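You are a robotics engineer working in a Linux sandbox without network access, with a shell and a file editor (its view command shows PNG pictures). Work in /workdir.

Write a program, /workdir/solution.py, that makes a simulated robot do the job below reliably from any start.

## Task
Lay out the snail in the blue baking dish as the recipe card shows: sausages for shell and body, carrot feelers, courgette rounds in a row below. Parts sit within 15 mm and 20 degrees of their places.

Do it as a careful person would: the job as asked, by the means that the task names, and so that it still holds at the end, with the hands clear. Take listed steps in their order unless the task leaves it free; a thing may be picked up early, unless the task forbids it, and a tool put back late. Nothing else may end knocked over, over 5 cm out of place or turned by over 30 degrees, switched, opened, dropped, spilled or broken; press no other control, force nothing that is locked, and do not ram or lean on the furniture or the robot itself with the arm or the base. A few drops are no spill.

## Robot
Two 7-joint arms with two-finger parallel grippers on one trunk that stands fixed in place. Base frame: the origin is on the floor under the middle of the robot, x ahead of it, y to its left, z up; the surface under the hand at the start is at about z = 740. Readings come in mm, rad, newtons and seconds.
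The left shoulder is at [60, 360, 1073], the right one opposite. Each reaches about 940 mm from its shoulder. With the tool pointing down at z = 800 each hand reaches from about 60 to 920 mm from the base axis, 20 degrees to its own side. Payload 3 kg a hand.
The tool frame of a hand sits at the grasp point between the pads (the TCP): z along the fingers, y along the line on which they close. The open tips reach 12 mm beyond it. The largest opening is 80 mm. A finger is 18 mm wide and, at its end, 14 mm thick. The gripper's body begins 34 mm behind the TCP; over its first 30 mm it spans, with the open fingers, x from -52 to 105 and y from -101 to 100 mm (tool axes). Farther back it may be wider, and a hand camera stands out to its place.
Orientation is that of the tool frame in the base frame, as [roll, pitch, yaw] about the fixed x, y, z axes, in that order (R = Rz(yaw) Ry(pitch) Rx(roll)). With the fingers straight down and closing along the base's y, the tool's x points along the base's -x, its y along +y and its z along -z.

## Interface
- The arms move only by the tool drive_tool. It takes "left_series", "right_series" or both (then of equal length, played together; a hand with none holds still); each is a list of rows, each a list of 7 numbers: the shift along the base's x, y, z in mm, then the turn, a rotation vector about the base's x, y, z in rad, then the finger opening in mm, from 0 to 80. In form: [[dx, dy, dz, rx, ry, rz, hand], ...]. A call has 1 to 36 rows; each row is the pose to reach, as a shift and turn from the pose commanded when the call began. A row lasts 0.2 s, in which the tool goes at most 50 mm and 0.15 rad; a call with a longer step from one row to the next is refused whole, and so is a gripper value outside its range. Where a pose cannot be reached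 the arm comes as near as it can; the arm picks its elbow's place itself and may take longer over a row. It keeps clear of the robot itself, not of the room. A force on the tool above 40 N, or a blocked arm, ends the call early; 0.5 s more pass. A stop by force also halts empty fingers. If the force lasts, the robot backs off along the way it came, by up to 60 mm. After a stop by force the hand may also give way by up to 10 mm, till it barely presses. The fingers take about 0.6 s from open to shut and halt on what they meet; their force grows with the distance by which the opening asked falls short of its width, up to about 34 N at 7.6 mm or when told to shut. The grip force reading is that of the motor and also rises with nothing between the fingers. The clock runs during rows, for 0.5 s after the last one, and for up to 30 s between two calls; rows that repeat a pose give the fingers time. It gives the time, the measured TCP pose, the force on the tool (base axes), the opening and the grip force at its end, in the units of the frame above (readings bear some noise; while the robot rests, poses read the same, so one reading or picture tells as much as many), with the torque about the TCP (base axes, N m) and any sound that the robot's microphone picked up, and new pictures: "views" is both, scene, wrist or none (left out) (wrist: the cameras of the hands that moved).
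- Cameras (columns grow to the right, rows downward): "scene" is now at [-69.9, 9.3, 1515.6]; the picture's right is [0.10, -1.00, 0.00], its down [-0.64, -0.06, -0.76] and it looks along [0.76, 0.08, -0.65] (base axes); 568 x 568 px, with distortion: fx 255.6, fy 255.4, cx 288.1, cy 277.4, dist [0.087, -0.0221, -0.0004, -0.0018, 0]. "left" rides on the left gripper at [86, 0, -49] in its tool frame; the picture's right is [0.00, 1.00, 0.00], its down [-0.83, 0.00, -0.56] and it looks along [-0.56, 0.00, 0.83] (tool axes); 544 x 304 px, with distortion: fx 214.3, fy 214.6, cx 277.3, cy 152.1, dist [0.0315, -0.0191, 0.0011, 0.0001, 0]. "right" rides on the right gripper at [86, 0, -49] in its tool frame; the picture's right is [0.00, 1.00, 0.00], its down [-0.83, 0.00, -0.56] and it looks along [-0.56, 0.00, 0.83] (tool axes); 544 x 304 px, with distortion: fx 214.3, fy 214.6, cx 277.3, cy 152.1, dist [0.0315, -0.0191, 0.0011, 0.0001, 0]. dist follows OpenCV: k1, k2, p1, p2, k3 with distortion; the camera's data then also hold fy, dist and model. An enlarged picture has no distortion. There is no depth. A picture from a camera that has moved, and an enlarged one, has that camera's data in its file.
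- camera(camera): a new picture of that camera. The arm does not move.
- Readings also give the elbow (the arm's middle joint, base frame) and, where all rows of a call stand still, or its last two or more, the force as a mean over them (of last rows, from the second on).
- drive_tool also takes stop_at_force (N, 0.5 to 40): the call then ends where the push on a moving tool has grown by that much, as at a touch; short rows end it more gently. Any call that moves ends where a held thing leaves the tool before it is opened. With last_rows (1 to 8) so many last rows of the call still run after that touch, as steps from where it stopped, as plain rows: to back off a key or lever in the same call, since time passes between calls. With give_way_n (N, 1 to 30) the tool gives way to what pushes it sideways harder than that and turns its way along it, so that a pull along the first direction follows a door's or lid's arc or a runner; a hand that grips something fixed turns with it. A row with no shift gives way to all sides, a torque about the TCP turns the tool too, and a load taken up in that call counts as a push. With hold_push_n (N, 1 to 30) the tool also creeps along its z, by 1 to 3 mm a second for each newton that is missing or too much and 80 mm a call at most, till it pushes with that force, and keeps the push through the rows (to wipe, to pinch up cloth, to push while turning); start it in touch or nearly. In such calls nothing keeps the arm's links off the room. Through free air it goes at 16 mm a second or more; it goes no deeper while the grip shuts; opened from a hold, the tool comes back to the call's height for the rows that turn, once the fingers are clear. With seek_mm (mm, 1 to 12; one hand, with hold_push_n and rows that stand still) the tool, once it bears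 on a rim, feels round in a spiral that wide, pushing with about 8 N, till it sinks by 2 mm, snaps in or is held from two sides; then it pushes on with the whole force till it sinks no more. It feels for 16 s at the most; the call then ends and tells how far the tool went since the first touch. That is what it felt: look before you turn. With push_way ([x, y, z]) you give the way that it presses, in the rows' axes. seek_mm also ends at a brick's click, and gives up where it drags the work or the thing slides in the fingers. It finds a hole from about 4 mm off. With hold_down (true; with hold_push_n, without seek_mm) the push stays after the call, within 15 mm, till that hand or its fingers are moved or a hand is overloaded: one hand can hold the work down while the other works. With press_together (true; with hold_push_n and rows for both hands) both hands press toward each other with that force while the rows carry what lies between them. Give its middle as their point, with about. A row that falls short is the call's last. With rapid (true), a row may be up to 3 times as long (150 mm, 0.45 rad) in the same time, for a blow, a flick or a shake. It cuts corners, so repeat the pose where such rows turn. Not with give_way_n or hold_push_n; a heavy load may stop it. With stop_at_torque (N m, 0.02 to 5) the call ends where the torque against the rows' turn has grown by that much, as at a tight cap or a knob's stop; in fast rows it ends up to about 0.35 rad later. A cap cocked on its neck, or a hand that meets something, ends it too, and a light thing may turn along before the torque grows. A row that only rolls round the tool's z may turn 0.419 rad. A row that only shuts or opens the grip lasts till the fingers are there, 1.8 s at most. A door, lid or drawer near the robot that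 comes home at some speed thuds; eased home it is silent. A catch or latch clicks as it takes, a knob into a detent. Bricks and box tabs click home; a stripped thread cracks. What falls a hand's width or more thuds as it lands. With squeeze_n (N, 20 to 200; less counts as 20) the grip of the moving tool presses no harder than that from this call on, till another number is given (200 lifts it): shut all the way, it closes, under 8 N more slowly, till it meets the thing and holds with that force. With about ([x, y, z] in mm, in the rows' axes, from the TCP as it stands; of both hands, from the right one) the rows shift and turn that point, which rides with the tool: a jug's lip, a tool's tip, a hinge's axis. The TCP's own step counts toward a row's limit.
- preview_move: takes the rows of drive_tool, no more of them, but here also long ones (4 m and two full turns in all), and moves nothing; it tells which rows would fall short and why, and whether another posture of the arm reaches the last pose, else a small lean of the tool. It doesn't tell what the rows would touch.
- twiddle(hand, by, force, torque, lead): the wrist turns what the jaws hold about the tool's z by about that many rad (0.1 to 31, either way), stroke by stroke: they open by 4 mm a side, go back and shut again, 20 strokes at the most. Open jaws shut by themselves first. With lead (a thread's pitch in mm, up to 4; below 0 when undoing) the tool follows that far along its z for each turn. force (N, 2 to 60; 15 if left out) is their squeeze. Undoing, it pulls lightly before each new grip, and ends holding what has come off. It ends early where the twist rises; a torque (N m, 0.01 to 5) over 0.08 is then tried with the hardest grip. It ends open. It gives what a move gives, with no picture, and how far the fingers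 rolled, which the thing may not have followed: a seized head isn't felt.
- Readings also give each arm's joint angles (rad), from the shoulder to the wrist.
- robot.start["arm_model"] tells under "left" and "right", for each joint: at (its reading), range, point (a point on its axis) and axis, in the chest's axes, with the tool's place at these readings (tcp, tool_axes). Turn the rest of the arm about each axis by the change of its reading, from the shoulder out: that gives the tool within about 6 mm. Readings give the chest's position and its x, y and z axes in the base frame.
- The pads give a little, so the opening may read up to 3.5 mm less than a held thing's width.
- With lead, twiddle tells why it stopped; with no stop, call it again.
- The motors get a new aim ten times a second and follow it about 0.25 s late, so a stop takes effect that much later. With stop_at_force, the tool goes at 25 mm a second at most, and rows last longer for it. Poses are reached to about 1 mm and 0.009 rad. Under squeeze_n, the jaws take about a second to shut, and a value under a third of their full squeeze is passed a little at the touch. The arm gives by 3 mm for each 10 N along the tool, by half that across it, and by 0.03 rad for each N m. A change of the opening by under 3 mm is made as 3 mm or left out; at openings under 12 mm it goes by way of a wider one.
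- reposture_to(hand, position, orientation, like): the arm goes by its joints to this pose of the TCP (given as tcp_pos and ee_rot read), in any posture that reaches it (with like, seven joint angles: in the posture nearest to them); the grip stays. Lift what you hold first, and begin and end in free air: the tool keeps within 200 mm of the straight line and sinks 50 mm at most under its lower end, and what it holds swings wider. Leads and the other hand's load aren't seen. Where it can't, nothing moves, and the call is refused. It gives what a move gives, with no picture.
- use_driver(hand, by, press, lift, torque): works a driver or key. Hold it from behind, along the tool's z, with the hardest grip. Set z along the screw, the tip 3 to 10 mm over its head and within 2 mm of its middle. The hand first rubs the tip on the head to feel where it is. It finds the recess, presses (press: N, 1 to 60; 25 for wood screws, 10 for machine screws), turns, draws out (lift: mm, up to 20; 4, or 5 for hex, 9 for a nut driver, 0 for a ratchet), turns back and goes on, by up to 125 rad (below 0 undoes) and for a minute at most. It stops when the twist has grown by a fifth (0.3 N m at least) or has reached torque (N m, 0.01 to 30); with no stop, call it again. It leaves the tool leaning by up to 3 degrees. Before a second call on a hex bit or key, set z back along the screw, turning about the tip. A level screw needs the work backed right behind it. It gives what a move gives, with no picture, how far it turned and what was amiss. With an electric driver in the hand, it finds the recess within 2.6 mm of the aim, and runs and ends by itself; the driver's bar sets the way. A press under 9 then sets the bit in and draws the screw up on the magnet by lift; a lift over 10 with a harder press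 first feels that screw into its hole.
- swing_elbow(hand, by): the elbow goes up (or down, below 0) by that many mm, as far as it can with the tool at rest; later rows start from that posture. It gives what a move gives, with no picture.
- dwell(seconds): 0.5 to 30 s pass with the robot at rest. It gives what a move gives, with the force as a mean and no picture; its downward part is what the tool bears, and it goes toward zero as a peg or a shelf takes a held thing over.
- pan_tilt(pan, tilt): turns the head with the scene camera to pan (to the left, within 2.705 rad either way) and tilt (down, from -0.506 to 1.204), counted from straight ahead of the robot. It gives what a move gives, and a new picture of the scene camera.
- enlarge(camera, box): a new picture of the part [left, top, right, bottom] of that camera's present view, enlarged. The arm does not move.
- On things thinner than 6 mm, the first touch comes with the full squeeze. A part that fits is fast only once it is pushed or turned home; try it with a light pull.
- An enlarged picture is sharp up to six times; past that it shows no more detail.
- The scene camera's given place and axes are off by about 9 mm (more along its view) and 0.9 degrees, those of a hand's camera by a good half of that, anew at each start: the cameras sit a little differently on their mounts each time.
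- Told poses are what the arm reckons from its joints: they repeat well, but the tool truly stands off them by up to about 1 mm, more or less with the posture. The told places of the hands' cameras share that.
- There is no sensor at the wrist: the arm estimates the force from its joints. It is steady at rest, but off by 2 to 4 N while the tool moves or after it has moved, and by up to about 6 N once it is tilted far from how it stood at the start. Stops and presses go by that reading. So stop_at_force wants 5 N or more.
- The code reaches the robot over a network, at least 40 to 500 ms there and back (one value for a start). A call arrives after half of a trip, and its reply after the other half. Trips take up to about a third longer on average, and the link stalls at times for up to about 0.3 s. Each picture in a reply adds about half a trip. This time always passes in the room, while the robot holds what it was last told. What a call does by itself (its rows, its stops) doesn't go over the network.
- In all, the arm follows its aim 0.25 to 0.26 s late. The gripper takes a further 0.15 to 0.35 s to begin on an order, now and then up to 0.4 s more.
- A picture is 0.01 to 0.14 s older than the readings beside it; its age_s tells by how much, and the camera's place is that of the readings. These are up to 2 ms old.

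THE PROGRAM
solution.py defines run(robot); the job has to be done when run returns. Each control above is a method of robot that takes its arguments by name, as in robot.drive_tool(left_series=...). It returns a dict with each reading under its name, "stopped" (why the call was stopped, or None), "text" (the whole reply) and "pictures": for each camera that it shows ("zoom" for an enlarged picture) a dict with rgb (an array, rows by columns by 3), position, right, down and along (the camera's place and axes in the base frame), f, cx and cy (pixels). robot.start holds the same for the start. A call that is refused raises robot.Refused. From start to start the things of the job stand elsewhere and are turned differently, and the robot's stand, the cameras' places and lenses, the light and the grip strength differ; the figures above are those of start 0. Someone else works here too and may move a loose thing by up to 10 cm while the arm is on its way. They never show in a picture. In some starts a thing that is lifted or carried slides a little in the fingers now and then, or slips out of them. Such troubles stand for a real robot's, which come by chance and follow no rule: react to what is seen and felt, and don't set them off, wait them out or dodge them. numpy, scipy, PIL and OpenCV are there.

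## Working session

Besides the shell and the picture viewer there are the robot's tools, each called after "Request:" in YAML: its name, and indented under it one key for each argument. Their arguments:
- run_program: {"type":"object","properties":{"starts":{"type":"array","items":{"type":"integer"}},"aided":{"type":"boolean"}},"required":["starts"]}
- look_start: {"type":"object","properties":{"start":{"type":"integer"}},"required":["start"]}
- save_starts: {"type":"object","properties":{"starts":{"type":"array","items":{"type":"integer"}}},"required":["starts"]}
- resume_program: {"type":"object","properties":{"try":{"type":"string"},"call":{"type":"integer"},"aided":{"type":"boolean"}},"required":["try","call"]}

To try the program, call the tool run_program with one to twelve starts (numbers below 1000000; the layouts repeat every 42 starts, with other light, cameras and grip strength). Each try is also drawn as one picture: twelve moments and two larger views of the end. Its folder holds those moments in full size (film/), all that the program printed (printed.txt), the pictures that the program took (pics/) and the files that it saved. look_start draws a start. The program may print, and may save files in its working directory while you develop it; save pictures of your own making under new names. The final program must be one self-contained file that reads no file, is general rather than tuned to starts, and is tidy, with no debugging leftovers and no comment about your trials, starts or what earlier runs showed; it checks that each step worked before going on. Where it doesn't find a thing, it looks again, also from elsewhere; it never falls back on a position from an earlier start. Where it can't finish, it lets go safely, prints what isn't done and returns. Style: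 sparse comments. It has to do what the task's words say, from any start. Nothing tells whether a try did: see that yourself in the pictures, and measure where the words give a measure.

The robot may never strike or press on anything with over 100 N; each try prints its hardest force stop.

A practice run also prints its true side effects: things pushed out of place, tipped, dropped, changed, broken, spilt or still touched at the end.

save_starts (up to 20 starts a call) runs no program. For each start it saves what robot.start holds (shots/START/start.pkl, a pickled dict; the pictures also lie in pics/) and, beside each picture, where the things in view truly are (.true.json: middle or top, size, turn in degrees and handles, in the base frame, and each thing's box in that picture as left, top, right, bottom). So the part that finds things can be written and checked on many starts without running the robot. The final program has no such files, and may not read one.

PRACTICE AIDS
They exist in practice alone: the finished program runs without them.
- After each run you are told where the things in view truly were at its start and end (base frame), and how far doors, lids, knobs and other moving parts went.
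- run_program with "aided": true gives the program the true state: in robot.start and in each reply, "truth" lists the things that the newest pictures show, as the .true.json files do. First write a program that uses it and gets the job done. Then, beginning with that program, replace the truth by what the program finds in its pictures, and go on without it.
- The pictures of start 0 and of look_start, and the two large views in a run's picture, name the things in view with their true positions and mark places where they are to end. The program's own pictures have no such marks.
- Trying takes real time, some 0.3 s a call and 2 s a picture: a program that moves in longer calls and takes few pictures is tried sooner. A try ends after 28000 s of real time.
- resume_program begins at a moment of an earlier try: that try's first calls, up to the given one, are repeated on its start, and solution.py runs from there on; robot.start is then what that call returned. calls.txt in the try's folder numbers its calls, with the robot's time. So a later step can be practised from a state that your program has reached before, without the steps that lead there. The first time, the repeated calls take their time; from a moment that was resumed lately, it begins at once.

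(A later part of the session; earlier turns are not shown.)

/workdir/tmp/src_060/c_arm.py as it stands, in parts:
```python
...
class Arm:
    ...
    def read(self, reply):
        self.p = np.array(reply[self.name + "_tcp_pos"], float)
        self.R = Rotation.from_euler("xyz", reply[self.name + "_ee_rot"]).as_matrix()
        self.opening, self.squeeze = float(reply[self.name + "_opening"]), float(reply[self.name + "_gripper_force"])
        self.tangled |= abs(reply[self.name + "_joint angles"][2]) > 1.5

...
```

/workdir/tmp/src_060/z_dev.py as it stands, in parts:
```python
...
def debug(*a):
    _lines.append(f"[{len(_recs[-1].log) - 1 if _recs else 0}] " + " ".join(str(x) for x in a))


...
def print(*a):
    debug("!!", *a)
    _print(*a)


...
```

```bash
cd /workdir; sleep 30; cat tmp/reg0.txt tmp/reg1.txt | cut -c1-220
```

```text
061_start32 17 17 17 18 []
061_start34 17 17 17 17 []
061_start36 17 17 17 17 []
061_start38 17 17 16 16 []
061_start40 17 17 16 17 []
060_start134 17 17 17 18 []
060_start171 17 17 17 16 []
060_start173 17 17 18 17 []
060_start176 17 17 16 16 []
060_start179 17 17 15 16 []
060_start182 17 17 17 16 []
055_start152 17 17 16 16 []
055_start188 17 17 15 14 []
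055_start194 17 17 14 16 []
055_start199 17 17 14 15 []
048_start146 17 17 17 14 []
048_start150 17 17 16 16 []
048_start152 17 17 16 14 []
048_start154 17 17 13 13 []
048_start168 17 17 15 14 []
047_start126 17 17 14 15 []
047_start128 17 17 14 14 []
047_start130 17 17 11 12 []
047_start133 17 17 14 13 []
047_start135 17 17 13 13 []
047_start139 17 17 13 13 []
046_start114 14 12 13 11 [('round', array([ 590., -224.,  759.]), (np.float64(127.6), 0.0)), ('round', array([ 513., -216.,  747.]), (np.float64(76.3), 0.0))]
046_start47 17 17 13 12 []
046_start56 17 17 12 12 []
046_start58 17 17 12 13 []
046_start61 17 17 14 14 []
046_start64 17 17 14 14 []
061_start33 17 17 16 17 []
061_start35 17 17 19 18 []
061_start37 17 17 17 17 []
061_start39 17 17 16 16 []
061_start41 17 16 18 18 [('straight', array([ 618., -439.,  749.]), (np.float64(263.3), np.float64(0.63)))]
060_start152 17 17 19 20 []
060_start172 17 17 17 17 []
060_start175 17 17 18 18 []
060_start177 17 17 17 16 []
060_start181 17 17 16 17 []
060_start191 17 17 16 15 []
055_start170 17 17 15 14 []
055_start191 17 17 13 12 []
055_start198 16 16 14 14 []
055_start258 17 17 14 15 []
048_start149 17 17 17 14 []
048_start151 17 17 16 16 []
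048_start153 17 17 16 13 []
048_start155 17 17 13 13 []
048_start216 17 17 14 14 []
047_start127 17 17 12 13 []
047_start129 17 17 13 14 []
047_start132 17 17 13 13 []
047_start134 17 17 12 12 []
047_start138 17 17 13 13 []
047_start144 17 17 13 12 []
046_start115 17 17 13 13 []
046_start53 17 17 11 11 []
046_start57 17 17 12 12 []
046_start59 17 17 13 14 []
046_start63 17 17 13 14 []
046_start72 17 17 16 16 []
```

Request:
run_program:
  starts: [37,38,41,79,80,83,121,175]

```text
start 37: the program ran to its end; ended at 650 s after 226 calls; force stops 0; side effects: none; picture: runs/062_start37/film.png
truly, at the start (base frame, mm): tight curled sausage middle [541.0, 537.0, 761.0], turned 41.0 degrees; horseshoe sausage middle [651.0, 495.0, 761.0], turned -80.0 degrees; short curved sausage middle [444.0, 322.0, 749.0], turned -34.0 degrees; short curved sausage middle [722.0, 481.0, 761.0], turned 89.0 degrees; long curved sausage middle [861.0, 515.0, 754.0], turned -108.0 degrees; long curved sausage middle [560.0, 596.0, 761.0], turned 178.0 degrees; straight sausage middle [590.0, -247.0, 761.0], turned -109.0 degrees; straight sausage middle [734.0, -201.0, 761.0], turned -87.0 degrees; carrot stick middle [683.0, -208.0, 758.0], turned 44.0 degrees; carrot stick middle [859.0, -81.0, 746.0], turned -106.0 degrees; courgette round middle [735.0, -75.0, 759.0], turned -90.0 degrees; courgette round middle [790.0, -273.0, 754.0], turned -169.0 degrees; courgette round middle [793.0, -101.0, 759.0], turned -19.0 degrees; courgette round middle [808.0, -165.0, 759.0], turned -174.0 degrees; courgette round middle [605.0, -75.0, 759.0], turned 110.0 degrees; courgette round middle [450.0, -13.0, 747.0], turned 119.0 degrees
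truly, at the end (base frame, mm): tight curled sausage middle [704.0, 194.0, 767.0], turned -180.0 degrees; horseshoe sausage middle [690.0, 235.0, 767.0], turned 3.0 degrees; short curved sausage middle [668.0, 171.0, 767.0], turned 134.0 degrees; short curved sausage middle [743.0, 171.0, 767.0], turned -134.0 degrees; long curved sausage middle [640.0, 258.0, 767.0], turned 45.0 degrees; long curved sausage middle [736.0, 263.0, 767.0], turned -47.0 degrees; straight sausage middle [658.0, 83.0, 767.0], turned 158.0 degrees; straight sausage middle [620.0, 155.0, 767.0], turned -90.0 degrees; carrot stick middle [741.0, 84.0, 764.0], turned 18.0 degrees; carrot stick middle [732.0, 32.0, 764.0], turned 140.0 degrees; courgette round middle [578.0, 169.0, 765.0], turned -79.0 degrees; courgette round middle [575.0, 320.0, 765.0], turned 136.0 degrees; courgette round middle [574.0, 221.0, 765.0], turned 7.0 degrees; courgette round middle [577.0, 273.0, 765.0], turned -118.0 degrees; courgette round middle [576.0, 20.0, 765.0], turned -142.0 degrees; courgette round middle [577.0, 69.0, 765.0], turned -68.0 degrees
Every part of the snail is in its place.

start 38: the program ran to its end; ended at 662 s after 214 calls; force stops 0; side effects: none; picture: runs/062_start38/film.png
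truly, at the start (base frame, mm): tight curled sausage middle [484.0, -39.0, 749.0], turned -69.0 degrees; horseshoe sausage middle [740.0, 225.0, 761.0], turned 0.0 degrees; short curved sausage middle [462.0, 149.0, 749.0], turned -12.0 degrees; short curved sausage middle [727.0, 381.0, 761.0], turned -162.0 degrees; long curved sausage middle [633.0, 338.0, 761.0], turned -88.0 degrees; long curved sausage middle [488.0, 425.0, 749.0], turned -134.0 degrees; straight sausage middle [569.0, -439.0, 761.0], turned -83.0 degrees; straight sausage middle [755.0, -473.0, 758.0], turned 114.0 degrees; carrot stick middle [765.0, -340.0, 758.0], turned -106.0 degrees; carrot stick middle [637.0, -425.0, 758.0], turned -142.0 degrees; courgette round middle [749.0, -277.0, 759.0], turned 1.0 degrees; courgette round middle [829.0, -437.0, 759.0], turned 152.0 degrees; courgette round middle [847.0, -369.0, 756.0], turned -118.0 degrees; courgette round middle [667.0, -294.0, 759.0], turned -170.0 degrees; courgette round middle [451.0, -229.0, 747.0], turned -70.0 degrees; courgette round middle [605.0, -347.0, 759.0], turned 160.0 degrees
truly, at the end (base frame, mm): tight curled sausage middle [706.0, -7.0, 767.0], turned -179.0 degrees; horseshoe sausage middle [688.0, 34.0, 767.0], turned 0.0 degrees; short curved sausage middle [745.0, -30.0, 767.0], turned -135.0 degrees; short curved sausage middle [666.0, -29.0, 767.0], turned 135.0 degrees; long curved sausage middle [738.0, 59.0, 767.0], turned -45.0 degrees; long curved sausage middle [639.0, 59.0, 767.0], turned -135.0 degrees; straight sausage middle [620.0, -44.0, 767.0], turned -90.0 degrees; straight sausage middle [659.0, -118.0, 767.0], turned 158.0 degrees; carrot stick middle [742.0, -117.0, 764.0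], turned -162.0 degrees; carrot stick middle [732.0, -168.0, 764.0], turned 140.0 degrees; courgette round middle [577.0, -29.0, 765.0], turned -3.0 degrees; courgette round middle [578.0, 69.0, 765.0], turned -23.0 degrees; courgette round middle [576.0, 120.0, 765.0], turned -144.0 degrees; courgette round middle [577.0, -80.0, 765.0], turned -156.0 degrees; courgette round middle [577.0, -130.0, 765.0], turned -147.0 degrees; courgette round middle [578.0, 20.0, 765.0], turned 158.0 degrees
Every part of the snail is in its place.
A long sausage still lies with its pale side up.

start 41: the program ran to its end; ended at 607 s after 198 calls; force stops 0; side effects: none; picture: runs/062_start41/film.png
truly, at the start (base frame, mm): tight curled sausage middle [534.0, 205.0, 749.0], turned -66.0 degrees; horseshoe sausage middle [818.0, 287.0, 761.0], turned 172.0 degrees; short curved sausage middle [659.0, 382.0, 761.0], turned 147.0 degrees; short curved sausage middle [787.0, 467.0, 749.0], turned -168.0 degrees; long curved sausage middle [887.0, 421.0, 761.0], turned 90.0 degrees; long curved sausage middle [537.0, 312.0, 757.0], turned -69.0 degrees; straight sausage middle [617.0, -439.0, 749.0], turned 6.0 degrees; straight sausage middle [878.0, -407.0, 761.0], turned 42.0 degrees; carrot stick middle [786.0, -312.0, 758.0], turned -46.0 degrees; carrot stick middle [850.0, -302.0, 758.0], turned -90.0 degrees; courgette round middle [897.0, -268.0, 756.0], turned -74.0 degrees; courgette round middle [729.0, -249.0, 759.0], turned 160.0 degrees; courgette round middle [804.0, -225.0, 759.0], turned 134.0 degrees; courgette round middle [754.0, -369.0, 759.0], turned 76.0 degrees; courgette round middle [523.0, -155.0, 747.0], turned 100.0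 degrees; courgette round middle [508.0, -211.0, 747.0], turned -158.0 degrees
truly, at the end (base frame, mm): tight curled sausage middle [754.0, 43.0, 767.0], turned -176.0 degrees; horseshoe sausage middle [738.0, 84.0, 767.0], turned 0.0 degrees; short curved sausage middle [792.0, 20.0, 767.0], turned -135.0 degrees; short curved sausage middle [717.0, 17.0, 767.0], turned 137.0 degrees; long curved sausage middle [689.0, 110.0, 767.0], turned 45.0 degrees; long curved sausage middle [787.0, 109.0, 767.0], turned -43.0 degrees; straight sausage middle [708.0, -66.0, 767.0], turned 159.0 degrees; straight sausage middle [670.0, 7.0, 767.0], turned 90.0 degrees; carrot stick middle [782.0, -117.0, 764.0], turned 140.0 degrees; carrot stick middle [791.0, -67.0, 764.0], turned -162.0 degrees; courgette round middle [624.0, 169.0, 765.0], turned -123.0 degrees; courgette round middle [624.0, -30.0, 765.0], turned -120.0 degrees; courgette round middle [627.0, 18.0, 765.0], turned 132.0 degrees; courgette round middle [627.0, 119.0, 765.0], turned 74.0 degrees; courgette round middle [625.0, -132.0, 765.0], turned -58.0 degrees; courgette round middle [628.0, -82.0, 765.0], turned 111.0 degrees
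Every part of the snail is in its place.

start 79: the program ran to its end; ended at 692 s after 215 calls; force stops 0; side effects: none; picture: runs/062_start79/film.png
truly, at the start (base frame, mm): tight curled sausage middle [541.0, 537.0, 761.0], turned 41.0 degrees; horseshoe sausage middle [651.0, 495.0, 761.0], turned -80.0 degrees; short curved sausage middle [444.0, 322.0, 749.0], turned -34.0 degrees; short curved sausage middle [721.0, 481.0, 761.0], turned 89.0 degrees; long curved sausage middle [861.0, 515.0, 754.0], turned -108.0 degrees; long curved sausage middle [560.0, 597.0, 761.0], turned 179.0 degrees; straight sausage middle [590.0, -247.0, 761.0], turned -109.0 degrees; straight sausage middle [734.0, -201.0, 761.0], turned -87.0 degrees; carrot stick middle [683.0, -208.0, 758.0], turned 44.0 degrees; carrot stick middle [859.0, -81.0, 746.0], turned -106.0 degrees; courgette round middle [735.0, -75.0, 759.0], turned -90.0 degrees; courgette round middle [790.0, -273.0, 754.0], turned -169.0 degrees; courgette round middle [793.0, -101.0, 759.0], turned -19.0 degrees; courgette round middle [808.0, -165.0, 759.0], turned -174.0 degrees; courgette round middle [605.0, -75.0, 759.0], turned 110.0 degrees; courgette round middle [450.0, -13.0, 747.0], turned 119.0 degrees
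truly, at the end (base frame, mm): tight curled sausage middle [699.0, 191.0, 767.0], turned 177.0 degrees; horseshoe sausage middle [687.0, 234.0, 767.0], turned 0.0 degrees; short curved sausage middle [665.0, 166.0, 767.0], turned 135.0 degrees; short curved sausage middle [741.0, 172.0, 767.0], turned -136.0 degrees; long curved sausage middle [636.0, 258.0, 767.0], turned 46.0 degrees; long curved sausage middle [736.0, 259.0, 767.0], turned -44.0 degrees; straight sausage middle [657.0, 84.0, 767.0], turned 158.0 degrees; straight sausage middle [619.0, 157.0, 767.0], turned -90.0 degrees; carrot stick middle [741.0, 84.0, 764.0], turned 18.0 degrees; carrot stick middle [731.0, 31.0, 764.0], turned -40.0 degrees; courgette round middle [577.0, 170.0, 765.0], turned 72.0 degrees; courgette round middle [576.0, 316.0, 765.0], turned -114.0 degrees; courgette round middle [577.0, 220.0, 765.0], turned 16.0 degrees; courgette round middle [576.0, 273.0, 765.0], turned -99.0 degrees; courgette round middle [575.0, 19.0, 765.0], turned -144.0 degrees; courgette round middle [576.0, 69.0, 765.0], turned -59.0 degrees
Every part of the snail is in its place.

start 80: the program ran to its end; ended at 707 s after 232 calls; force stops 0; side effects: none; picture: runs/062_start80/film.png
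truly, at the start (base frame, mm): tight curled sausage middle [484.0, -39.0, 749.0], turned -69.0 degrees; horseshoe sausage middle [740.0, 225.0, 761.0], turned 0.0 degrees; short curved sausage middle [462.0, 149.0, 749.0], turned -12.0 degrees; short curved sausage middle [727.0, 381.0, 761.0], turned -162.0 degrees; long curved sausage middle [633.0, 338.0, 761.0], turned -88.0 degrees; long curved sausage middle [488.0, 425.0, 749.0], turned -134.0 degrees; straight sausage middle [569.0, -439.0, 761.0], turned -83.0 degrees; straight sausage middle [755.0, -473.0, 758.0], turned 114.0 degrees; carrot stick middle [765.0, -340.0, 758.0], turned -106.0 degrees; carrot stick middle [637.0, -425.0, 758.0], turned -142.0 degrees; courgette round middle [749.0, -277.0, 759.0], turned 1.0 degrees; courgette round middle [829.0, -437.0, 759.0], turned 152.0 degrees; courgette round middle [847.0, -369.0, 756.0], turned -118.0 degrees; courgette round middle [667.0, -294.0, 759.0], turned -170.0 degrees; courgette round middle [451.0, -229.0, 747.0], turned -70.0 degrees; courgette round middle [605.0, -347.0, 759.0], turned 160.0 degrees
truly, at the end (base frame, mm): tight curled sausage middle [705.0, -9.0, 767.0], turned 179.0 degrees; horseshoe sausage middle [688.0, 33.0, 767.0], turned 1.0 degrees; short curved sausage middle [747.0, -28.0, 767.0], turned -134.0 degrees; short curved sausage middle [664.0, -30.0, 767.0], turned 135.0 degrees; long curved sausage middle [738.0, 59.0, 767.0], turned -45.0 degrees; long curved sausage middle [641.0, 59.0, 767.0], turned 46.0 degrees; straight sausage middle [620.0, -43.0, 767.0], turned -90.0 degrees; straight sausage middle [659.0, -115.0, 767.0], turned 158.0 degrees; carrot stick middle [742.0, -116.0, 764.0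], turned -162.0 degrees; carrot stick middle [733.0, -168.0, 764.0], turned 140.0 degrees; courgette round middle [577.0, -30.0, 765.0], turned 4.0 degrees; courgette round middle [578.0, 70.0, 765.0], turned 46.0 degrees; courgette round middle [575.0, 120.0, 765.0], turned -145.0 degrees; courgette round middle [575.0, -79.0, 765.0], turned -123.0 degrees; courgette round middle [577.0, -131.0, 765.0], turned -139.0 degrees; courgette round middle [574.0, 20.0, 765.0], turned -2.0 degrees
Every part of the snail is in its place.

start 83: the program ran to its end; ended at 676 s after 228 calls; force stops 0; side effects: none; picture: runs/062_start83/film.png
truly, at the start (base frame, mm): tight curled sausage middle [534.0, 206.0, 749.0], turned -66.0 degrees; horseshoe sausage middle [818.0, 288.0, 761.0], turned 172.0 degrees; short curved sausage middle [659.0, 382.0, 761.0], turned 147.0 degrees; short curved sausage middle [787.0, 467.0, 749.0], turned -168.0 degrees; long curved sausage middle [887.0, 421.0, 761.0], turned 91.0 degrees; long curved sausage middle [537.0, 312.0, 757.0], turned -69.0 degrees; straight sausage middle [617.0, -439.0, 749.0], turned 6.0 degrees; straight sausage middle [878.0, -407.0, 761.0], turned 42.0 degrees; carrot stick middle [786.0, -312.0, 758.0], turned -46.0 degrees; carrot stick middle [850.0, -302.0, 758.0], turned -90.0 degrees; courgette round middle [897.0, -268.0, 756.0], turned -74.0 degrees; courgette round middle [729.0, -249.0, 759.0], turned 160.0 degrees; courgette round middle [804.0, -225.0, 759.0], turned 134.0 degrees; courgette round middle [754.0, -369.0, 759.0], turned 76.0 degrees; courgette round middle [523.0, -155.0, 747.0], turned 100.0 degrees; courgette round middle [508.0, -211.0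, 747.0], turned -158.0 degrees
truly, at the end (base frame, mm): tight curled sausage middle [755.0, 46.0, 767.0], turned 179.0 degrees; horseshoe sausage middle [737.0, 84.0, 767.0], turned -1.0 degrees; short curved sausage middle [793.0, 22.0, 767.0], turned -133.0 degrees; short curved sausage middle [717.0, 21.0, 767.0], turned 136.0 degrees; long curved sausage middle [689.0, 111.0, 767.0], turned 46.0 degrees; long curved sausage middle [788.0, 108.0, 767.0], turned -45.0 degrees; straight sausage middle [708.0, -66.0, 767.0], turned -22.0 degrees; straight sausage middle [667.0, 9.0, 767.0], turned 90.0 degrees; carrot stick middle [782.0, -118.0, 764.0], turned -40.0 degrees; carrot stick middle [791.0, -66.0, 764.0], turned -162.0 degrees; courgette round middle [624.0, 169.0, 765.0], turned -131.0 degrees; courgette round middle [628.0, -31.0, 765.0], turned -118.0 degrees; courgette round middle [623.0, 22.0, 765.0], turned -176.0 degrees; courgette round middle [626.0, 120.0, 765.0], turned 27.0 degrees; courgette round middle [626.0, -129.0, 765.0], turned -59.0 degrees; courgette round middle [626.0, -81.0, 765.0], turned -167.0 degrees
Every part of the snail is in its place.

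start 121: the program ran to its end; ended at 727 s after 221 calls; force stops 0; side effects: none; picture: runs/062_start121/film.png
truly, at the start (base frame, mm): tight curled sausage middle [541.0, 537.0, 761.0], turned 41.0 degrees; horseshoe sausage middle [651.0, 495.0, 761.0], turned -80.0 degrees; short curved sausage middle [444.0, 322.0, 749.0], turned -34.0 degrees; short curved sausage middle [722.0, 481.0, 761.0], turned 89.0 degrees; long curved sausage middle [861.0, 515.0, 754.0], turned -108.0 degrees; long curved sausage middle [560.0, 596.0, 761.0], turned 178.0 degrees; straight sausage middle [590.0, -247.0, 761.0], turned -109.0 degrees; straight sausage middle [734.0, -201.0, 761.0], turned -87.0 degrees; carrot stick middle [683.0, -208.0, 758.0], turned 44.0 degrees; carrot stick middle [859.0, -81.0, 746.0], turned -106.0 degrees; courgette round middle [735.0, -75.0, 759.0], turned -90.0 degrees; courgette round middle [790.0, -273.0, 754.0], turned -169.0 degrees; courgette round middle [793.0, -101.0, 759.0], turned -19.0 degrees; courgette round middle [808.0, -165.0, 759.0], turned -174.0 degrees; courgette round middle [605.0, -75.0, 759.0], turned 110.0 degrees; courgette round middle [450.0, -13.0, 747.0], turned 119.0 degrees
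truly, at the end (base frame, mm): tight curled sausage middle [704.0, 193.0, 767.0], turned -179.0 degrees; horseshoe sausage middle [690.0, 234.0, 767.0], turned 3.0 degrees; short curved sausage middle [666.0, 169.0, 767.0], turned 134.0 degrees; short curved sausage middle [742.0, 170.0, 767.0], turned -135.0 degrees; long curved sausage middle [639.0, 258.0, 767.0], turned 44.0 degrees; long curved sausage middle [739.0, 260.0, 767.0], turned -46.0 degrees; straight sausage middle [658.0, 86.0, 767.0], turned 158.0 degrees; straight sausage middle [620.0, 158.0, 767.0], turned -90.0 degrees; carrot stick middle [742.0, 85.0, 764.0], turned 18.0 degrees; carrot stick middle [733.0, 33.0, 764.0], turned 140.0 degrees; courgette round middle [577.0, 170.0, 765.0], turned 15.0 degrees; courgette round middle [575.0, 319.0, 765.0], turned 129.0 degrees; courgette round middle [579.0, 220.0, 765.0], turned 64.0 degrees; courgette round middle [577.0, 270.0, 765.0], turned -105.0 degrees; courgette round middle [576.0, 20.0, 765.0], turned -145.0 degrees; courgette round middle [579.0, 71.0, 765.0], turned -69.0 degrees
Every part of the snail is in its place.

start 175: the program ran to its end; ended at 813 s after 250 calls; force stops 0; side effects: none; picture: runs/062_start175/film.png
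truly, at the start (base frame, mm): tight curled sausage middle [530.0, 510.0, 752.0], turned 69.0 degrees; horseshoe sausage middle [775.0, 444.0, 761.0], turned -160.0 degrees; short curved sausage middle [651.0, 516.0, 761.0], turned 136.0 degrees; short curved sausage middle [730.0, 561.0, 761.0], turned -102.0 degrees; long curved sausage middle [908.0, 494.0, 749.0], turned -88.0 degrees; long curved sausage middle [515.0, 404.0, 749.0], turned -111.0 degrees; straight sausage middle [577.0, -204.0, 761.0], turned -109.0 degrees; straight sausage middle [863.0, -251.0, 761.0], turned 1.0 degrees; carrot stick middle [850.0, -72.0, 758.0], turned -90.0 degrees; carrot stick middle [897.0, -92.0, 756.0], turned 164.0 degrees; courgette round middle [785.0, -75.0, 759.0], turned -90.0 degrees; courgette round middle [791.0, -173.0, 759.0], turned 62.0 degrees; courgette round middle [705.0, -141.0, 759.0], turned 81.0 degrees; courgette round middle [781.0, -268.0, 755.0], turned -105.0 degrees; courgette round middle [543.0, 108.0, 756.0], turned -88.0 degrees; courgette round middle [514.0, -24.0, 747.0], turned 2.0 degrees
truly, at the end (base frame, mm): tight curled sausage middle [754.0, 193.0, 767.0], turned 179.0 degrees; horseshoe sausage middle [735.0, 233.0, 767.0], turned -2.0 degrees; short curved sausage middle [793.0, 170.0, 767.0], turned -135.0 degrees; short curved sausage middle [715.0, 170.0, 767.0], turned 136.0 degrees; long curved sausage middle [690.0, 262.0, 767.0], turned 46.0 degrees; long curved sausage middle [784.0, 257.0, 767.0], turned -45.0 degrees; straight sausage middle [669.0, 155.0, 767.0], turned -90.0 degrees; straight sausage middle [709.0, 79.0, 767.0], turned -22.0 degrees; carrot stick middle [792.0, 83.0, 764.0], turned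 -162.0 degrees; carrot stick middle [782.0, 31.0, 764.0], turned -40.0 degrees; courgette round middle [627.0, 168.0, 765.0], turned -60.0 degrees; courgette round middle [624.0, 271.0, 765.0], turned 103.0 degrees; courgette round middle [625.0, 219.0, 765.0], turned -49.0 degrees; courgette round middle [624.0, 319.0, 765.0], turned -50.0 degrees; courgette round middle [625.0, 69.0, 765.0], turned -46.0 degrees; courgette round middle [626.0, 119.0, 765.0], turned -169.0 degrees
Trouble: something seems to have moved.
Trouble: something seems to have moved.
Every part of the snail is in its place.
```

```bash
cd /workdir; for s in 38 80 37 79 121; do echo == $s; grep -v "^  \(left\|right\) takes" runs/062_start$s/debug.txt | cut -c1-170 | head -50; done
```

```text
== 38
[19]    survey: tight [484.5 -38.7 749. ] pale 0.21
[19]    survey: long [489.4 425.1 749. ] pale 0.37
[19]   right takes round [ 571.6 -268.   759. ] tilt 0 cost 0.9 direct True lean 14
[27]   right takes round [ 451.2 -228.7  747. ] tilt 0 cost 0.6 direct True lean 7
[34]   right takes round [ 667.5 -292.7  759. ] tilt 0 cost 0.6 direct True lean 7
[41]   right takes round [ 749.5 -275.7  759. ] tilt 0 cost 0.6 direct True lean 7
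[48]   right takes round [ 605.5 -346.   759. ] tilt 0 cost 0.6 direct True lean 7
[55]   right takes round [ 830.  -435.7  759. ] tilt 0 cost 0.6 direct True lean 7
[63]   right takes round [ 847.5 -368.6  755.7] tilt 34 cost 3.7 direct False lean 9
[66]    relay costs [2.8 2.8 2.9 2.9 3.  3. ]
[70] ('round', -150, -95.3, 0) try 2
[70]   right takes round [648.6 -71.  765. ] tilt 0 cost 0.8 direct True lean 14
[85]   left takes horseshoe [740.4 225.  761. ] tilt 0 cost 0.2 direct True lean 0
[92]   right takes tight [483.8 -38.2 749. ] tilt 0 cost 5.7 direct True lean 9
[98]    opening 47.4 for 51.5
[109]    inspection: tight [ 695.7 -134.7  767. ] pale 0.12 grip 20.8
[109] ('tight', -24.0, 34.8, -90) try 2
[109]   right takes tight [ 695.7 -134.7  767. ] tilt 0 cost 1.2 direct True lean 0
[113]    opening 47.7 for 51.7
[117]   left takes long [633.8 338.7 761. ] tilt 0 cost 2.1 direct True lean 0
[122]    aim cost 1.6 shift [ 4.  4. -0.]
[125]   left takes long [489.4 425.1 749. ] tilt 0 cost 0.8 direct True lean 6
[132]    track tight [706.6  -5.7 767. ] known True 2.5 0.12
[140]    inspection: long [ 693. -133.  767.] pale 0.51 grip 20.8
[140] ('long', -85.2, -27.5, 135) try 2
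[140]   right takes long [ 693. -133.  767.] tilt 0 cost 1.9 direct True lean 0
[144]    aim cost 1.7 shift [-4.  4. -0.]
[147]   right takes short [463.2 148.9 749. ] tilt 0 cost 2.5 direct False lean 0
[150]    relay costs [2.9 2.9 2.9 2.9 2.9 3. ]
[154] ('short', -4.4, 69.8, -45) try 2
[154]   right takes short [669.7 -70.4 767. ] tilt 0 cost 2.2 direct True lean 0
[159]    aim cost 1.7 shift [ 4. -4. -0.]
[162]   left takes short [727.5 381.6 761. ] tilt 0 cost 2.0 direct True lean 0
[168]    aim cost 1.6 shift [-4. -4. -0.]
[178]    inspection: long [640.   59.3 767. ] pale 0.34 grip 20.8
[178]   right takes straight [ 569.4 -437.8  761. ] tilt 0 cost 0.4 direct True lean 0
[185]   right takes straight [ 755.  -471.7  757.4] tilt 13 cost 0.5 direct True lean 0
[192]   right takes carrot [ 764.9 -338.7  758.5] tilt 0 cost 0.1 direct True lean 0
[199]   right takes carrot [ 637.2 -423.6  758.5] tilt 0 cost 0.0 direct True lean 0
[213]    inspection: long [639.8  59.4 767. ] pale 0.39 grip 20.8
[214] END ro:1/0 ro:2/0 ro:3/0 ro:2/0 ro:3/0 ro:4/0 ro:1/0 ho:0/1 ti:1/1 lo:6/0 lo:5/0 sh:5/0 sh:5/0 st:3/0 st:2/1 ca:0/1 ca:1/0 DISH 670.6029930101809 -29.57878341594526
[214] !! Every part of the snail is in its place.
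[214] !! A long sausage still lies with its pale side up.
[214] real 999 s, cpu 46 s
== 80
[19]    survey: long [488.1 424.1 749. ] pale 0.41
[19]   right takes round [ 571.3 -269.6  759. ] tilt 0 cost 0.9 direct True lean 14
[21]    dish in doubt
[30]   right takes round [ 451.  -230.3  747. ] tilt 0 cost 0.6 direct True lean 7
[37]   right takes round [ 667.5 -294.5  759. ] tilt 0 cost 0.5 direct True lean 0
[44]   right takes round [ 749.5 -277.5  759. ] tilt 0 cost 0.6 direct True lean 7
[51]   right takes round [ 605.2 -347.8  759. ] tilt 0 cost 0.4 direct True lean 0
[56]    held 0.89 [2.  0.  3.2] [ 0.  -0.1  0. ] 33.2
[59]   right takes round [ 830.3 -437.8  759. ] tilt 0 cost 0.6 direct True lean 7
[66]   right takes round [ 847.5 -369.4  754.9] tilt 35 cost 4.2 direct False lean 9
[69]    relay costs [2.8 2.8 2.9 2.9 2.9 3. ]
[73]    track round [650.5 -72.4 765. ] known True 2.7 0.00
[73] ('round', -150, -95.3, 0) try 2
[73]   right takes round [647.8 -71.8 765. ] tilt 0 cost 0.8 direct True lean 14
[88]   left takes horseshoe [739.9 225.3 761. ] tilt 0 cost 0.2 direct True lean 0
[95]   left takes tight [483.5 -39.3 749. ] tilt 0 cost 5.2 direct True lean 9
[103]   left takes long [632.8 338.6 761. ] tilt 0 cost 1.9 direct True lean 0
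[107]    aim cost 1.7 shift [ 4.  4. -0.]
[110]   left takes long [488.1 424.1 749. ] tilt 0 cost 0.9 direct True lean 6
[124]    inspection: long [ 696.7 -136.2  767. ] pale 0.52 grip 16.4
[124]   turn over long [ 696.7 -136.2  767. ] cost 1.3 right [-24.3 -11.1   5.9]
[129]    takeover cost 1.1 width 19.2 [621.6  13.3 975.7] [23.6 11.1 13.8]
[135]    relay costs [1.1 1.2 1.2 1.2 1.2 1.3]
[139]    untangle left
[146]    untangle right
[151] ('long', -85.2, -27.5, 135) try 2
[151]   right takes long [669.3 -72.4 767. ] tilt 0 cost 1.7 direct True lean 0
[158]   right takes short [462.1 148.2 749. ] tilt 0 cost 2.7 direct False lean 0
[162]    relay costs [3.3 3.3 3.3 3.6 3.6 3.7]
[166] ('short', -4.4, 69.8, -45) try 2
[166]   right takes short [671.3 -72.3 767. ] tilt 0 cost 2.7 direct True lean 0
[168]    track horseshoe [688.1  32.1 767. ] known True 2.8 0.01
[171]    aim cost 2.1 shift [ 6. -2. -0.]
[174]   left takes short [726.5 381.9 761. ] tilt 0 cost 2.8 direct False lean 0
[178]    relay costs [3.8 3.7 3.9 3.9 3.9 4. ]
[182]    track horseshoe [686.5  33.8 767. ] known True 2.8 0.00
[182] ('short', -4.4, -0.5, -135) try 2
[182]   left takes short [650.7 -72.1 767. ] tilt 0 cost 2.6 direct True lean 0
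[186]    aim cost 2.2 shift [-6. -2. -0.]
[196]   right takes straight [ 568.8 -439.8  761. ] tilt 0 cost 0.5 direct True lean 0
[203]   right takes straight [ 754.6 -473.8  758.4] tilt 13 cost 0.3 direct True lean 7
[210]    track horseshoe [688.   32.6 767. ] known True 3.3 0.00
[210]   right takes carrot [ 764.9 -340.4  758.5] tilt 0 cost 0.1 direct True lean 0
[217]   right takes carrot [ 637.  -425.6  758.5] tilt 0 cost 0.0 direct True lean 0
[232] END ro:2/0 ro:2/0 ro:2/0 ro:2/0 ro:1/0 ro:3/0 ro:1/0 ho:1/1 ti:2/2 lo:6/0 lo:5/1 sh:6/0 sh:7/0 st:2/0 st:1/1 ca:0/0 ca:1/0 DISH 671.1420631484087 -30.75212415586096
[232] !! Every part of the snail is in its place.
[232] real 1150 s, cpu 61 s
== 37
[19]    survey: short [443.5 322.7 749. ] pale 0.12
[19]   right takes round [605.4 -74.4 759. ] tilt 0 cost 0.8 direct True lean 14
[26]   right takes round [450.1 -13.1 747. ] tilt 0 cost 0.6 direct True lean 7
[34]   right takes round [449. -88. 747.] tilt 0 cost 0.6 direct True lean 7
[41]   right takes round [735.3 -74.2 759. ] tilt 0 cost 0.6 direct True lean 7
[48]   right takes round [ 793.  -100.1  759. ] tilt 0 cost 0.5 direct True lean 0
[55]   right takes round [ 808.3 -164.6  759. ] tilt 0 cost 1.8 direct True lean 7
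[59]    aim cost 1.7 shift [ 2.  4. -0.]
[62]   right takes round [ 790.5 -273.8  753.6] tilt 25 cost 2.9 direct False lean 14
[65]    relay costs [1.7 1.7 1.7 1.7 1.7 1.7]
[69] ('round', -150, -95.3, 0) try 2
[69]   left takes round [ 590.3 -150.   759. ] tilt 0 cost 1.1 direct True lean 14
[84]   left takes horseshoe [650.8 495.6 761. ] tilt 0 cost 0.4 direct True lean 0
[89]    held 0.66 [ 1.1  0.1 -0.2] [-0.   0.   5.4] 18.5
[92]   left takes tight [541.2 537.5 761. ] tilt 0 cost 0.5 direct True lean 0
[97]    held 0.39 [-0.   0.   0.1] [-0.3 -0.  -2.3] 21.6
[100]   left takes long [559.7 597.4 761. ] tilt 0 cost 2.6 direct False lean 0
[103]    relay costs [4.4 4.5 4.5 4.5 4.5 4.5]
[107] ('long', -85.1, 63.1, 45) try 2
[107]   left takes long [570.6 549.8 761. ] tilt 0 cost 4.3 direct True lean 0
[111]    aim cost 3.7 shift [ 2.  8. -0.]
[114] ('long', -85.1, 63.1, 45) try 3
[114]   left takes long [736.9 264.2 767. ] tilt 0 cost 5.8 direct True lean 0
[118]    aim cost 3.9 shift [ 2.  8. -0.]
[121] ('long', -85.1, 63.1, 45) try 4
[121]   left takes long [736.9 263.4 767. ] tilt 0 cost 6.2 direct True lean 0
[125]    aim cost 3.7 shift [ 2.  8. -0.]
[128]   left takes long [861.3 515.  753.3] tilt 44 cost 6.8 direct False lean 14
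[131]    relay costs [4.2 4.2 4.3 4.3 4.3 4.5]
[135]    track long [790.4 489.6 761. ] known True 6.7 0.05
[139] ('long', -85.2, -27.5, 135) try 2
[139]   left takes long [783.1 491.7 761. ] tilt 0 cost 1.0 direct True lean 0
[147]   left takes short [722.2 481.8 761. ] tilt 0 cost 1.0 direct True lean 0
[155]   left takes short [443.4 322.6 749. ] tilt 0 cost 1.5 direct True lean 0
[171]   right takes straight [ 734.1 -200.7  761. ] tilt 0 cost 0.6 direct True lean 0
[178]   right takes straight [ 590.  -246.8  761. ] tilt 0 cost 0.5 direct True lean 0
[185]   right takes carrot [ 682.8 -207.4  758.5] tilt 0 cost 0.5 direct True lean 7
[192]   drag carrot [859.  -80.6 746.5] 74 now 1000.0 cost 3.0 by [ 10. -70.   0.] 0
[203] ('carrot', 137.3, 61.5, 50) try 2
[203]   right takes carrot [ 870.3 -147.8  746.5] tilt 0 cost 4.5 direct False lean 21
[206]    relay costs [1.  1.  1.1 1.2 1.1 1.1]
[210] ('carrot', 137.3, 61.5, 50) try 3
[210]   right takes carrot [ 630.7 -110.5  758.5] tilt 0 cost 0.1 direct True lean 0
[226] END ro:1/0 ro:2/0 ro:3/0 ro:4/0 ro:2/0 ro:5/0 ro:1/0 ho:3/4 ti:2/0 lo:9/2 lo:5/0 sh:3/1 sh:3/1 st:3/0 st:1/0 ca:1/1 ca:1/0 DISH 670.2875302822437 169.87501467736308
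[226] !! Every part of the snail is in its place.
[226] real 1040 s, cpu 55 s
== 79
[19]    survey: long [859.8 514.4 753.8] pale 0.15
[19]   right takes round [604.7 -74.4 759. ] tilt 0 cost 0.8 direct True lean 14
[26]   right takes round [449.4 -13.3 747. ] tilt 0 cost 0.6 direct True lean 7
[34]   right takes round [448.3 -88.2 747. ] tilt 0 cost 0.6 direct True lean 7
[41]   right takes round [735.  -74.7 759. ] tilt 0 cost 0.6 direct True lean 7
[49]   right takes round [ 792.8 -100.5  759. ] tilt 0 cost 0.7 direct True lean 7
[56]   right takes round [ 807.8 -164.7  759. ] tilt 0 cost 2.5 direct True lean 7
[60]    aim cost 2.1 shift [ 2.  4. -0.]
[63]   right takes round [ 790.  -273.9  753.5] tilt 26 cost 3.0 direct False lean 15
[66]    relay costs [1.9 1.9 2.  1.9 2.  1.9]
[70] ('round', -150, -95.3, 0) try 2
[70]   left takes round [ 589.5 -151.2  759. ] tilt 0 cost 1.1 direct True lean 14
[75]    held 0.70 [-0.  -0.3 -0. ] [ 3.5 -0.4 -0. ] 33.3
[75]    aim cost 2.5 shift [ 2.  -4.   1.1]
[86]   left takes horseshoe [649.8 494.9 761. ] tilt 0 cost 0.4 direct True lean 0
[94]   left takes tight [539.9 536.6 761. ] tilt 0 cost 1.7 direct True lean 0
[102]   left takes long [559.2 596.7 761. ] tilt 0 cost 2.2 direct True lean 0
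[107]    aim cost 1.8 shift [ 4.  4. -0.]
[110]   left takes long [859.8 514.4 753.8] tilt 45 cost 6.4 direct False lean 14
[113]    relay costs [5.4 5.6 5.4 5.5 5.5 5.6]
[117]    track long [790.  488.6 761. ] known True 8.6 0.07
[121] ('long', -85.2, -27.5, 135) try 2
[121]   left takes long [781.1 490.4 761. ] tilt 0 cost 2.3 direct True lean 0
[126]    aim cost 2.0 shift [-4.  4. -0.]
[129]   left takes short [721.1 481.4 761. ] tilt 0 cost 0.7 direct True lean 0
[137]   left takes short [442.8 321.7 749. ] tilt 0 cost 2.6 direct False lean 0
[140]    relay costs [5.8 5.9 5.9 5.9 5.9 6.1]
[144] ('short', -4.4, -0.5, -135) try 2
[144]   left takes short [550.1 467.4 761. ] tilt 0 cost 5.4 direct True lean 0
[149]    aim cost 4.1 shift [-2. -8. -0.]
[160]   right takes straight [ 733.2 -200.9  761. ] tilt 0 cost 0.5 direct True lean 0
[167]   right takes straight [ 589.3 -247.4  761. ] tilt 0 cost 0.0 direct True lean 0
[174]   right takes carrot [ 682.5 -207.8  758.5] tilt 0 cost 0.5 direct True lean 7
[181]   drag carrot [859.  -80.8 746.5] 75 now 1000.0 cost 3.0 by [ 10. -70.   0.] 0
[192] ('carrot', 137.3, 61.5, 50) try 2
[192]   right takes carrot [ 868.5 -149.7  746.5] tilt 0 cost 4.4 direct False lean 21
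[195]    relay costs [0.9 1.  1.1 1.2 1.  1.1]
[199] ('carrot', 137.3, 61.5, 50) try 3
[199]   right takes carrot [ 629.6 -111.2  758.5] tilt 0 cost 0.1 direct True lean 0
[215] END ro:0/0 ro:2/0 ro:2/0 ro:3/0 ro:3/0 ro:5/0 ro:4/0 ho:1/0 ti:6/5 lo:5/0 lo:7/1 sh:2/1 sh:9/1 st:1/0 st:1/1 ca:1/1 ca:1/0 DISH 669.4223353014692 169.15198703747078
[215] !! Every part of the snail is in its place.
[215] real 1063 s, cpu 53 s
== 121
[19]    survey: short [444.1 323.  749. ] pale 0.10
[19]   right takes round [606.5 -74.7 759. ] tilt 0 cost 0.8 direct True lean 14
[26]   right takes round [451.  -12.9 747. ] tilt 0 cost 0.6 direct True lean 7
[34]    track round [578.2  70.2 765. ] known True 2.8 0.00
[34]   right takes round [449.8 -87.5 747. ] tilt 0 cost 0.5 direct True lean 0
[41]   right takes round [736.2 -74.5 759. ] tilt 0 cost 0.6 direct True lean 7
[48]   right takes round [ 794.2 -100.8  759. ] tilt 0 cost 0.6 direct True lean 7
[55]   right takes round [ 809.5 -165.1  759. ] tilt 0 cost 2.5 direct False lean 0
[58]    relay costs [1.3 1.4 1.4 1.4 1.4 1.4]
[62] ('round', -100, -95.3, 0) try 2
[62]   left takes round [ 631.6 -109.5  759. ] tilt 0 cost 0.9 direct True lean 7
[64]    track round [ 631.6 -109.5  759. ] known True 2.7 0.00
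[70]   right takes round [ 791.3 -273.9  753.8] tilt 27 cost 3.2 direct False lean 15
[74]    relay costs [2.  1.9 2.  1.9 2.  2. ]
[78] ('round', -150, -95.3, 0) try 2
[78]   left takes round [ 592.2 -149.6  759. ] tilt 0 cost 1.1 direct True lean 14
[93]   left takes horseshoe [650.9 496.7 761. ] tilt 0 cost 0.4 direct True lean 0
[98]    held 0.59 [ 0.6  0.  -0.1] [0.  0.  3.2] 18.6
[101]   left takes tight [541.3 538.4 761. ] tilt 0 cost 0.5 direct True lean 0
[109]   left takes long [559.8 598.6 761. ] tilt 0 cost 2.6 direct False lean 0
[112]    relay costs [3.6 3.7 3.7 3.7 3.7 3.7]
[116] ('long', -85.1, 63.1, 45) try 2
[116]   left takes long [571.9 549.9 761. ] tilt 0 cost 3.5 direct True lean 0
[120]    aim cost 3.2 shift [ 4.  6. -0.]
[123]   left takes long [860.9 516.5 753.9] tilt 45 cost 7.0 direct False lean 14
[126]    relay costs [4.1 4.3 4.2 4.3 4.2 4.4]
[130]    track long [791.3 490.5 761. ] known True 5.5 0.05
[134] ('long', -85.2, -27.5, 135) try 2
[134]   left takes long [784.7 491.5 761. ] tilt 0 cost 1.0 direct True lean 0
[142]   left takes short [722.2 483.1 761. ] tilt 0 cost 1.1 direct True lean 0
[150]   left takes short [443.8 323.4 749. ] tilt 0 cost 2.4 direct True lean 0
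[155]    aim cost 2.0 shift [-4. -4. -0.]
[158]    track horseshoe [690.9 236.  767. ] known True 2.9 0.00
[166]   right takes straight [ 735.  -200.6  761. ] tilt 0 cost 0.5 direct True lean 0
[173]   right takes straight [ 591.7 -245.9  761. ] tilt 0 cost 0.0 direct True lean 0
[180]   right takes carrot [ 683.1 -207.5  758.5] tilt 0 cost 0.6 direct True lean 7
[187]    track horseshoe [690.7 235.8 767. ] known True 2.6 0.03
[187]   drag carrot [859.7 -81.1 746.5] 74 now 1000.0 cost 3.1 by [ 10. -70.   0.] 0
[198] ('carrot', 137.3, 61.5, 50) try 2
[198]   right takes carrot [ 869.8 -149.5  746.5] tilt 0 cost 4.5 direct False lean 21
[201]    relay costs [1.  1.  1.1 1.2 1.1 1.1]
[205] ('carrot', 137.3, 61.5, 50) try 3
[205]   right takes carrot [ 631.9 -110.3  758.5] tilt 0 cost 0.1 direct True lean 0
[221] END ro:1/0 ro:4/0 ro:4/0 ro:3/0 ro:5/0 ro:3/0 ro:0/0 ho:2/3 ti:1/0 lo:8/1 lo:5/1 sh:4/0 sh:5/0 st:3/0 st:2/1 ca:2/0 ca:2/0 DISH 671.215734620591 170.61041889127137 
[221] !! Every part of the snail is in its place.
[221] real 1155 s, cpu 58 s
```

```bash
cd /workdir; cat src/c_arm.py; python - <<'EOF'
import glob,re,os
lay={};gr=[]
for f in sorted(glob.glob('runs/0[4-6]*_start*/debug.txt')):
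    s=int(re.search(r'start(\d+)',f).group(1)); t=open(f).read()
    m=re.findall(r'turn over (\w+)',t); p=re.findall(r'pale side',t)
    lay.setdefault(s%42,set()).update(m)
    if p: lay[s%42].add('pale')
print({k:v for k,v in sorted(lay.items()) if v}, len(lay))
EOF
```

```text
# ---------------------------------------------------------------- arms

class Mishap(Exception):
    """A step went wrong; the job looks again and retries."""


def tool_frame(yaw, lean=(0, 0, 0)):
    return rot(lean) @ rot_z(yaw) @ DOWN


def carried(points, p, R):
    """Points of the tool frame, in the base frame for each of the tool's poses."""
    return points @ inverse(R) + p[..., None, :]


class Arm:
    def __init__(self, robot, name, side):
        self.robot, self.name, self.side, self.camera = robot, name, side, Camera()
        self.shoulder = np.array(robot.start["chest position"]) + (60, 360 * side, 0)
        self.rest = np.array([590.0, 560.0 * side, 1010.0])
        self.load, self.hold, self.view, self.tangled = None, None, None, False
        self.read(robot.start)
        self.aim_p, self.aim_R, self.grip = self.p, self.R, 80.0

    def read(self, reply):
        self.p = np.array(reply[self.name + "_tcp_pos"], float)
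        self.R = Rotation.from_euler("xyz", reply[self.name + "_ee_rot"]).as_matrix()
        self.opening, self.squeeze = float(reply[self.name + "_opening"]), float(reply[self.name + "_gripper_force"])
        self.tangled |= abs(reply[self.name + "_joint angles"][2]) > 1.5

    def angles(self, p, R):
        """The tool's lean, its yaw, and how far that is from the middle of the wrist's range."""
        lean, way = swing(-UP, R[..., 2]), p - self.shoulder
        level = rot(-lean) @ R
        middle = np.arctan2(way[..., 1], way[..., 0]) - 0.98 * self.side
        twist = wrap(np.arctan2(-level[..., 1, 0], -level[..., 0, 0]) - middle)
        return lean, middle + twist, twist

    def slack(self, p, R):
        """How far a pose is inside the limits of the arm's stretch and of the wrist's roll."""
        way = p - 207 * R[..., 2] - self.shoulder
        stretch = np.hypot(dot(way, R[..., 2]), norm(np.cross(way, R[..., 2])) - 88)
        return np.minimum(719.4 - stretch, 150 * (2.58 - abs(self.angles(p, R)[2])))

    def overreach(self, p, R):
        """How far the tool points outward of the forearm, which makes the wrist flip over."""
        way = (p - 207 * R[..., 2] - self.shoulder) * (1, 1, 0)
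        return np.arcsin(dot(R[..., 2], unit(way))) - (norm(way) - 345) / 520

    def path(self, *poses):
        """Rows, as places and orientations, on straight lines from the first pose through the others."""
        keys = [np.r_[p, np.hstack(self.angles(p, R)[:2])] for p, R in poses]
        rows = [keys[0][None]]
        for a, b in zip(keys, keys[1:]):
            count = max(norm(b[:3] - a[:3]) / 34, (norm(b[3:6] - a[3:6]) + abs(b[6] - a[6])) / 0.11)
            rows.append(np.linspace(a, b, int(count + 0.99) + 1)[1:])
        rows = np.vstack(rows)
        return rows[:, :3], tool_frame(rows[:, 6], rows[:, 3:6])

    def follow(self, places, frames, look=False, **options):
        """Drive through the rows; gives the reason of an early stop, or None."""
        rows = list(zip(places, frames))
        gripping = not self.load and abs(self.opening - self.grip) > 3 and len(rows) > 1
        rows = rows[1:] + rows[-1:] * max(1, gripping * (7 - len(rows)))
        while rows:
            base_p = self.aim_p + 0.3 * (self.p - self.aim_p)
            base_R = rot(0.3 * rotvec(self.R @ self.aim_R.T)) @ self.aim_R
            series = []
            while rows and len(series) < 36 and not (series and norm(np.array(series[-1][3:6])) > 2.3):
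                self.aim_p, self.aim_R = rows.pop(0)
                series.append(np.r_[self.aim_p - base_p, rotvec(self.aim_R @ base_R.T), self.grip].tolist())
            views = "wrist" if look and not rows else "none"
            reply = self.robot.drive_tool(**{self.name + "_series": series}, views=views, **options)
            self.read(reply)
            if reply["stopped"] or not self.at(self.aim_p, self.aim_R):
                self.aim_p, self.aim_R = self.p, self.R
                self.tangled |= not reply["stopped"]
                return reply["stopped"] or "it fell short"
        if look:
            self.see(reply)
        return None

    def see(self, reply=None):
        if self.name not in (reply or {}).get("pictures", {}):
            reply = self.robot.camera(camera=self.name)
        self.view = View(reply["pictures"][self.name], self.camera, (self.p, self.R, self.opening))
        return self.view

    def move(self, *poses, **options):
        return self.follow(*self.path((self.aim_p, self.aim_R), *poses), **options)

        self.grip = float(np.clip(opening, 0, 80))
        for _ in range(3):
            before = self.opening
            self.move(squeeze_n=20)
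            holding = not self.grip and self.squeeze > 8
            if holding or abs(self.opening - self.grip) < 2 or abs(self.opening - before) < 0.5:
                break

    def at(self, p, R):
        return norm(self.p - p) < 7 and norm(rotvec(self.R @ R.T)) < 0.07

    def outline(self):
        """Points on the hand and on what it holds, in the tool frame."""
        load = [carried(self.load.shape.skin, self.hold.held_p[0], self.hold.held_R[0])] if self.load else []
        return np.vstack([HAND_POINTS, finger_points(max(self.grip, self.opening)), *load])

    def travel(self, world, p, R, look=False):
        """Go to the pose above the dish's rim and clear of the card."""
        outline, routes = self.outline(), []

        def lifted(places, frames):
            lowest = carried(outline, places, frames)[..., 2].min(-1)
            return places + np.multiply.outer(np.maximum(RIM_Z + 12 - lowest, 0), UP), frames

        start, end = lifted(self.aim_p, self.aim_R), lifted(p, R)
        for pull in (0, 40, 90, 150, 220):
            vias = [(q - (pull, 0, 0), frame) for q, frame in (start, end)]
            legs = (self.path((self.aim_p, self.aim_R), start), lifted(*self.path(start, *vias, end)),
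                    self.path(end, (p, R)))
            places, frames = (np.concatenate([leg[k][i > 0:] for i, leg in enumerate(legs)]) for k in (0, 1))
            room = world.card_distance(carried(outline, places, frames)).min(-1)
            margin = min(room.min() - min(room[0], room[-1], 20), self.slack(places, frames)[1:].min(initial=0))
            routes.append((min(margin, -1), places, frames))
            if margin >= -1:
                break
        stop = self.follow(*max(routes, key=lambda route: route[0])[1:], look=look)
        if stop:
            raise Mishap(f"the {self.name} hand didn't get there: {stop}")

    def untangle(self, world):
        """Rise, and take up the first posture again at the place of rest."""
        try:
            self.travel(world, self.rest, DOWN)
        except Mishap:
            self.move((np.array([*self.p[:2], self.rest[2]]), self.R))
        with contextlib.suppress(self.robot.Refused):
            self.read(self.robot.reposture_to(hand=self.name, position=self.rest.tolist(),
                                              orientation=[np.pi, 0, np.pi],
                                              like=list(self.robot.start[self.name + "_joint angles"])))
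        self.aim_p, self.aim_R, self.tangled = self.p, self.R, False

    def look(self, world, p, turn=0.0, lean=0.0):
        """A view from that place or a nearer one; turn and outward lean count from the way from the shoulder."""
        way = unit((p - self.shoulder) * (1, 1, 0))
        R = tool_frame(np.arctan2(way[1], way[0]) + self.side * np.clip(turn, -3.2, 1.3), lean * np.cross(way, UP))
        for p in p - np.arange(0, norm((p - self.shoulder)[:2]) - 340, 10)[:, None] * way:
            if self.slack(p, R) > 15 and world.card_distance(carried(self.outline(), p, R)).min() > 20:
                break
        self.travel(world, p, R, look=True)
        return self.view
{1: {'long', 'tight', 'short'}, 2: {'long'}, 4: {'long', 'tight', 'short'}, 8: {'long', 'tight', 'short'}, 10: {'long', 'tight', 'short'}, 16: {'long', 'tight', 'short'}, 19: {'long', 'tight', 'short'}, 20: {'short'}, 23: {'tight'}, 26: {'pale', 'tight', 'short'}, 30: {'tight', 'short'}, 31: {'short'}, 38: {'pale', 'long'}} 35
```

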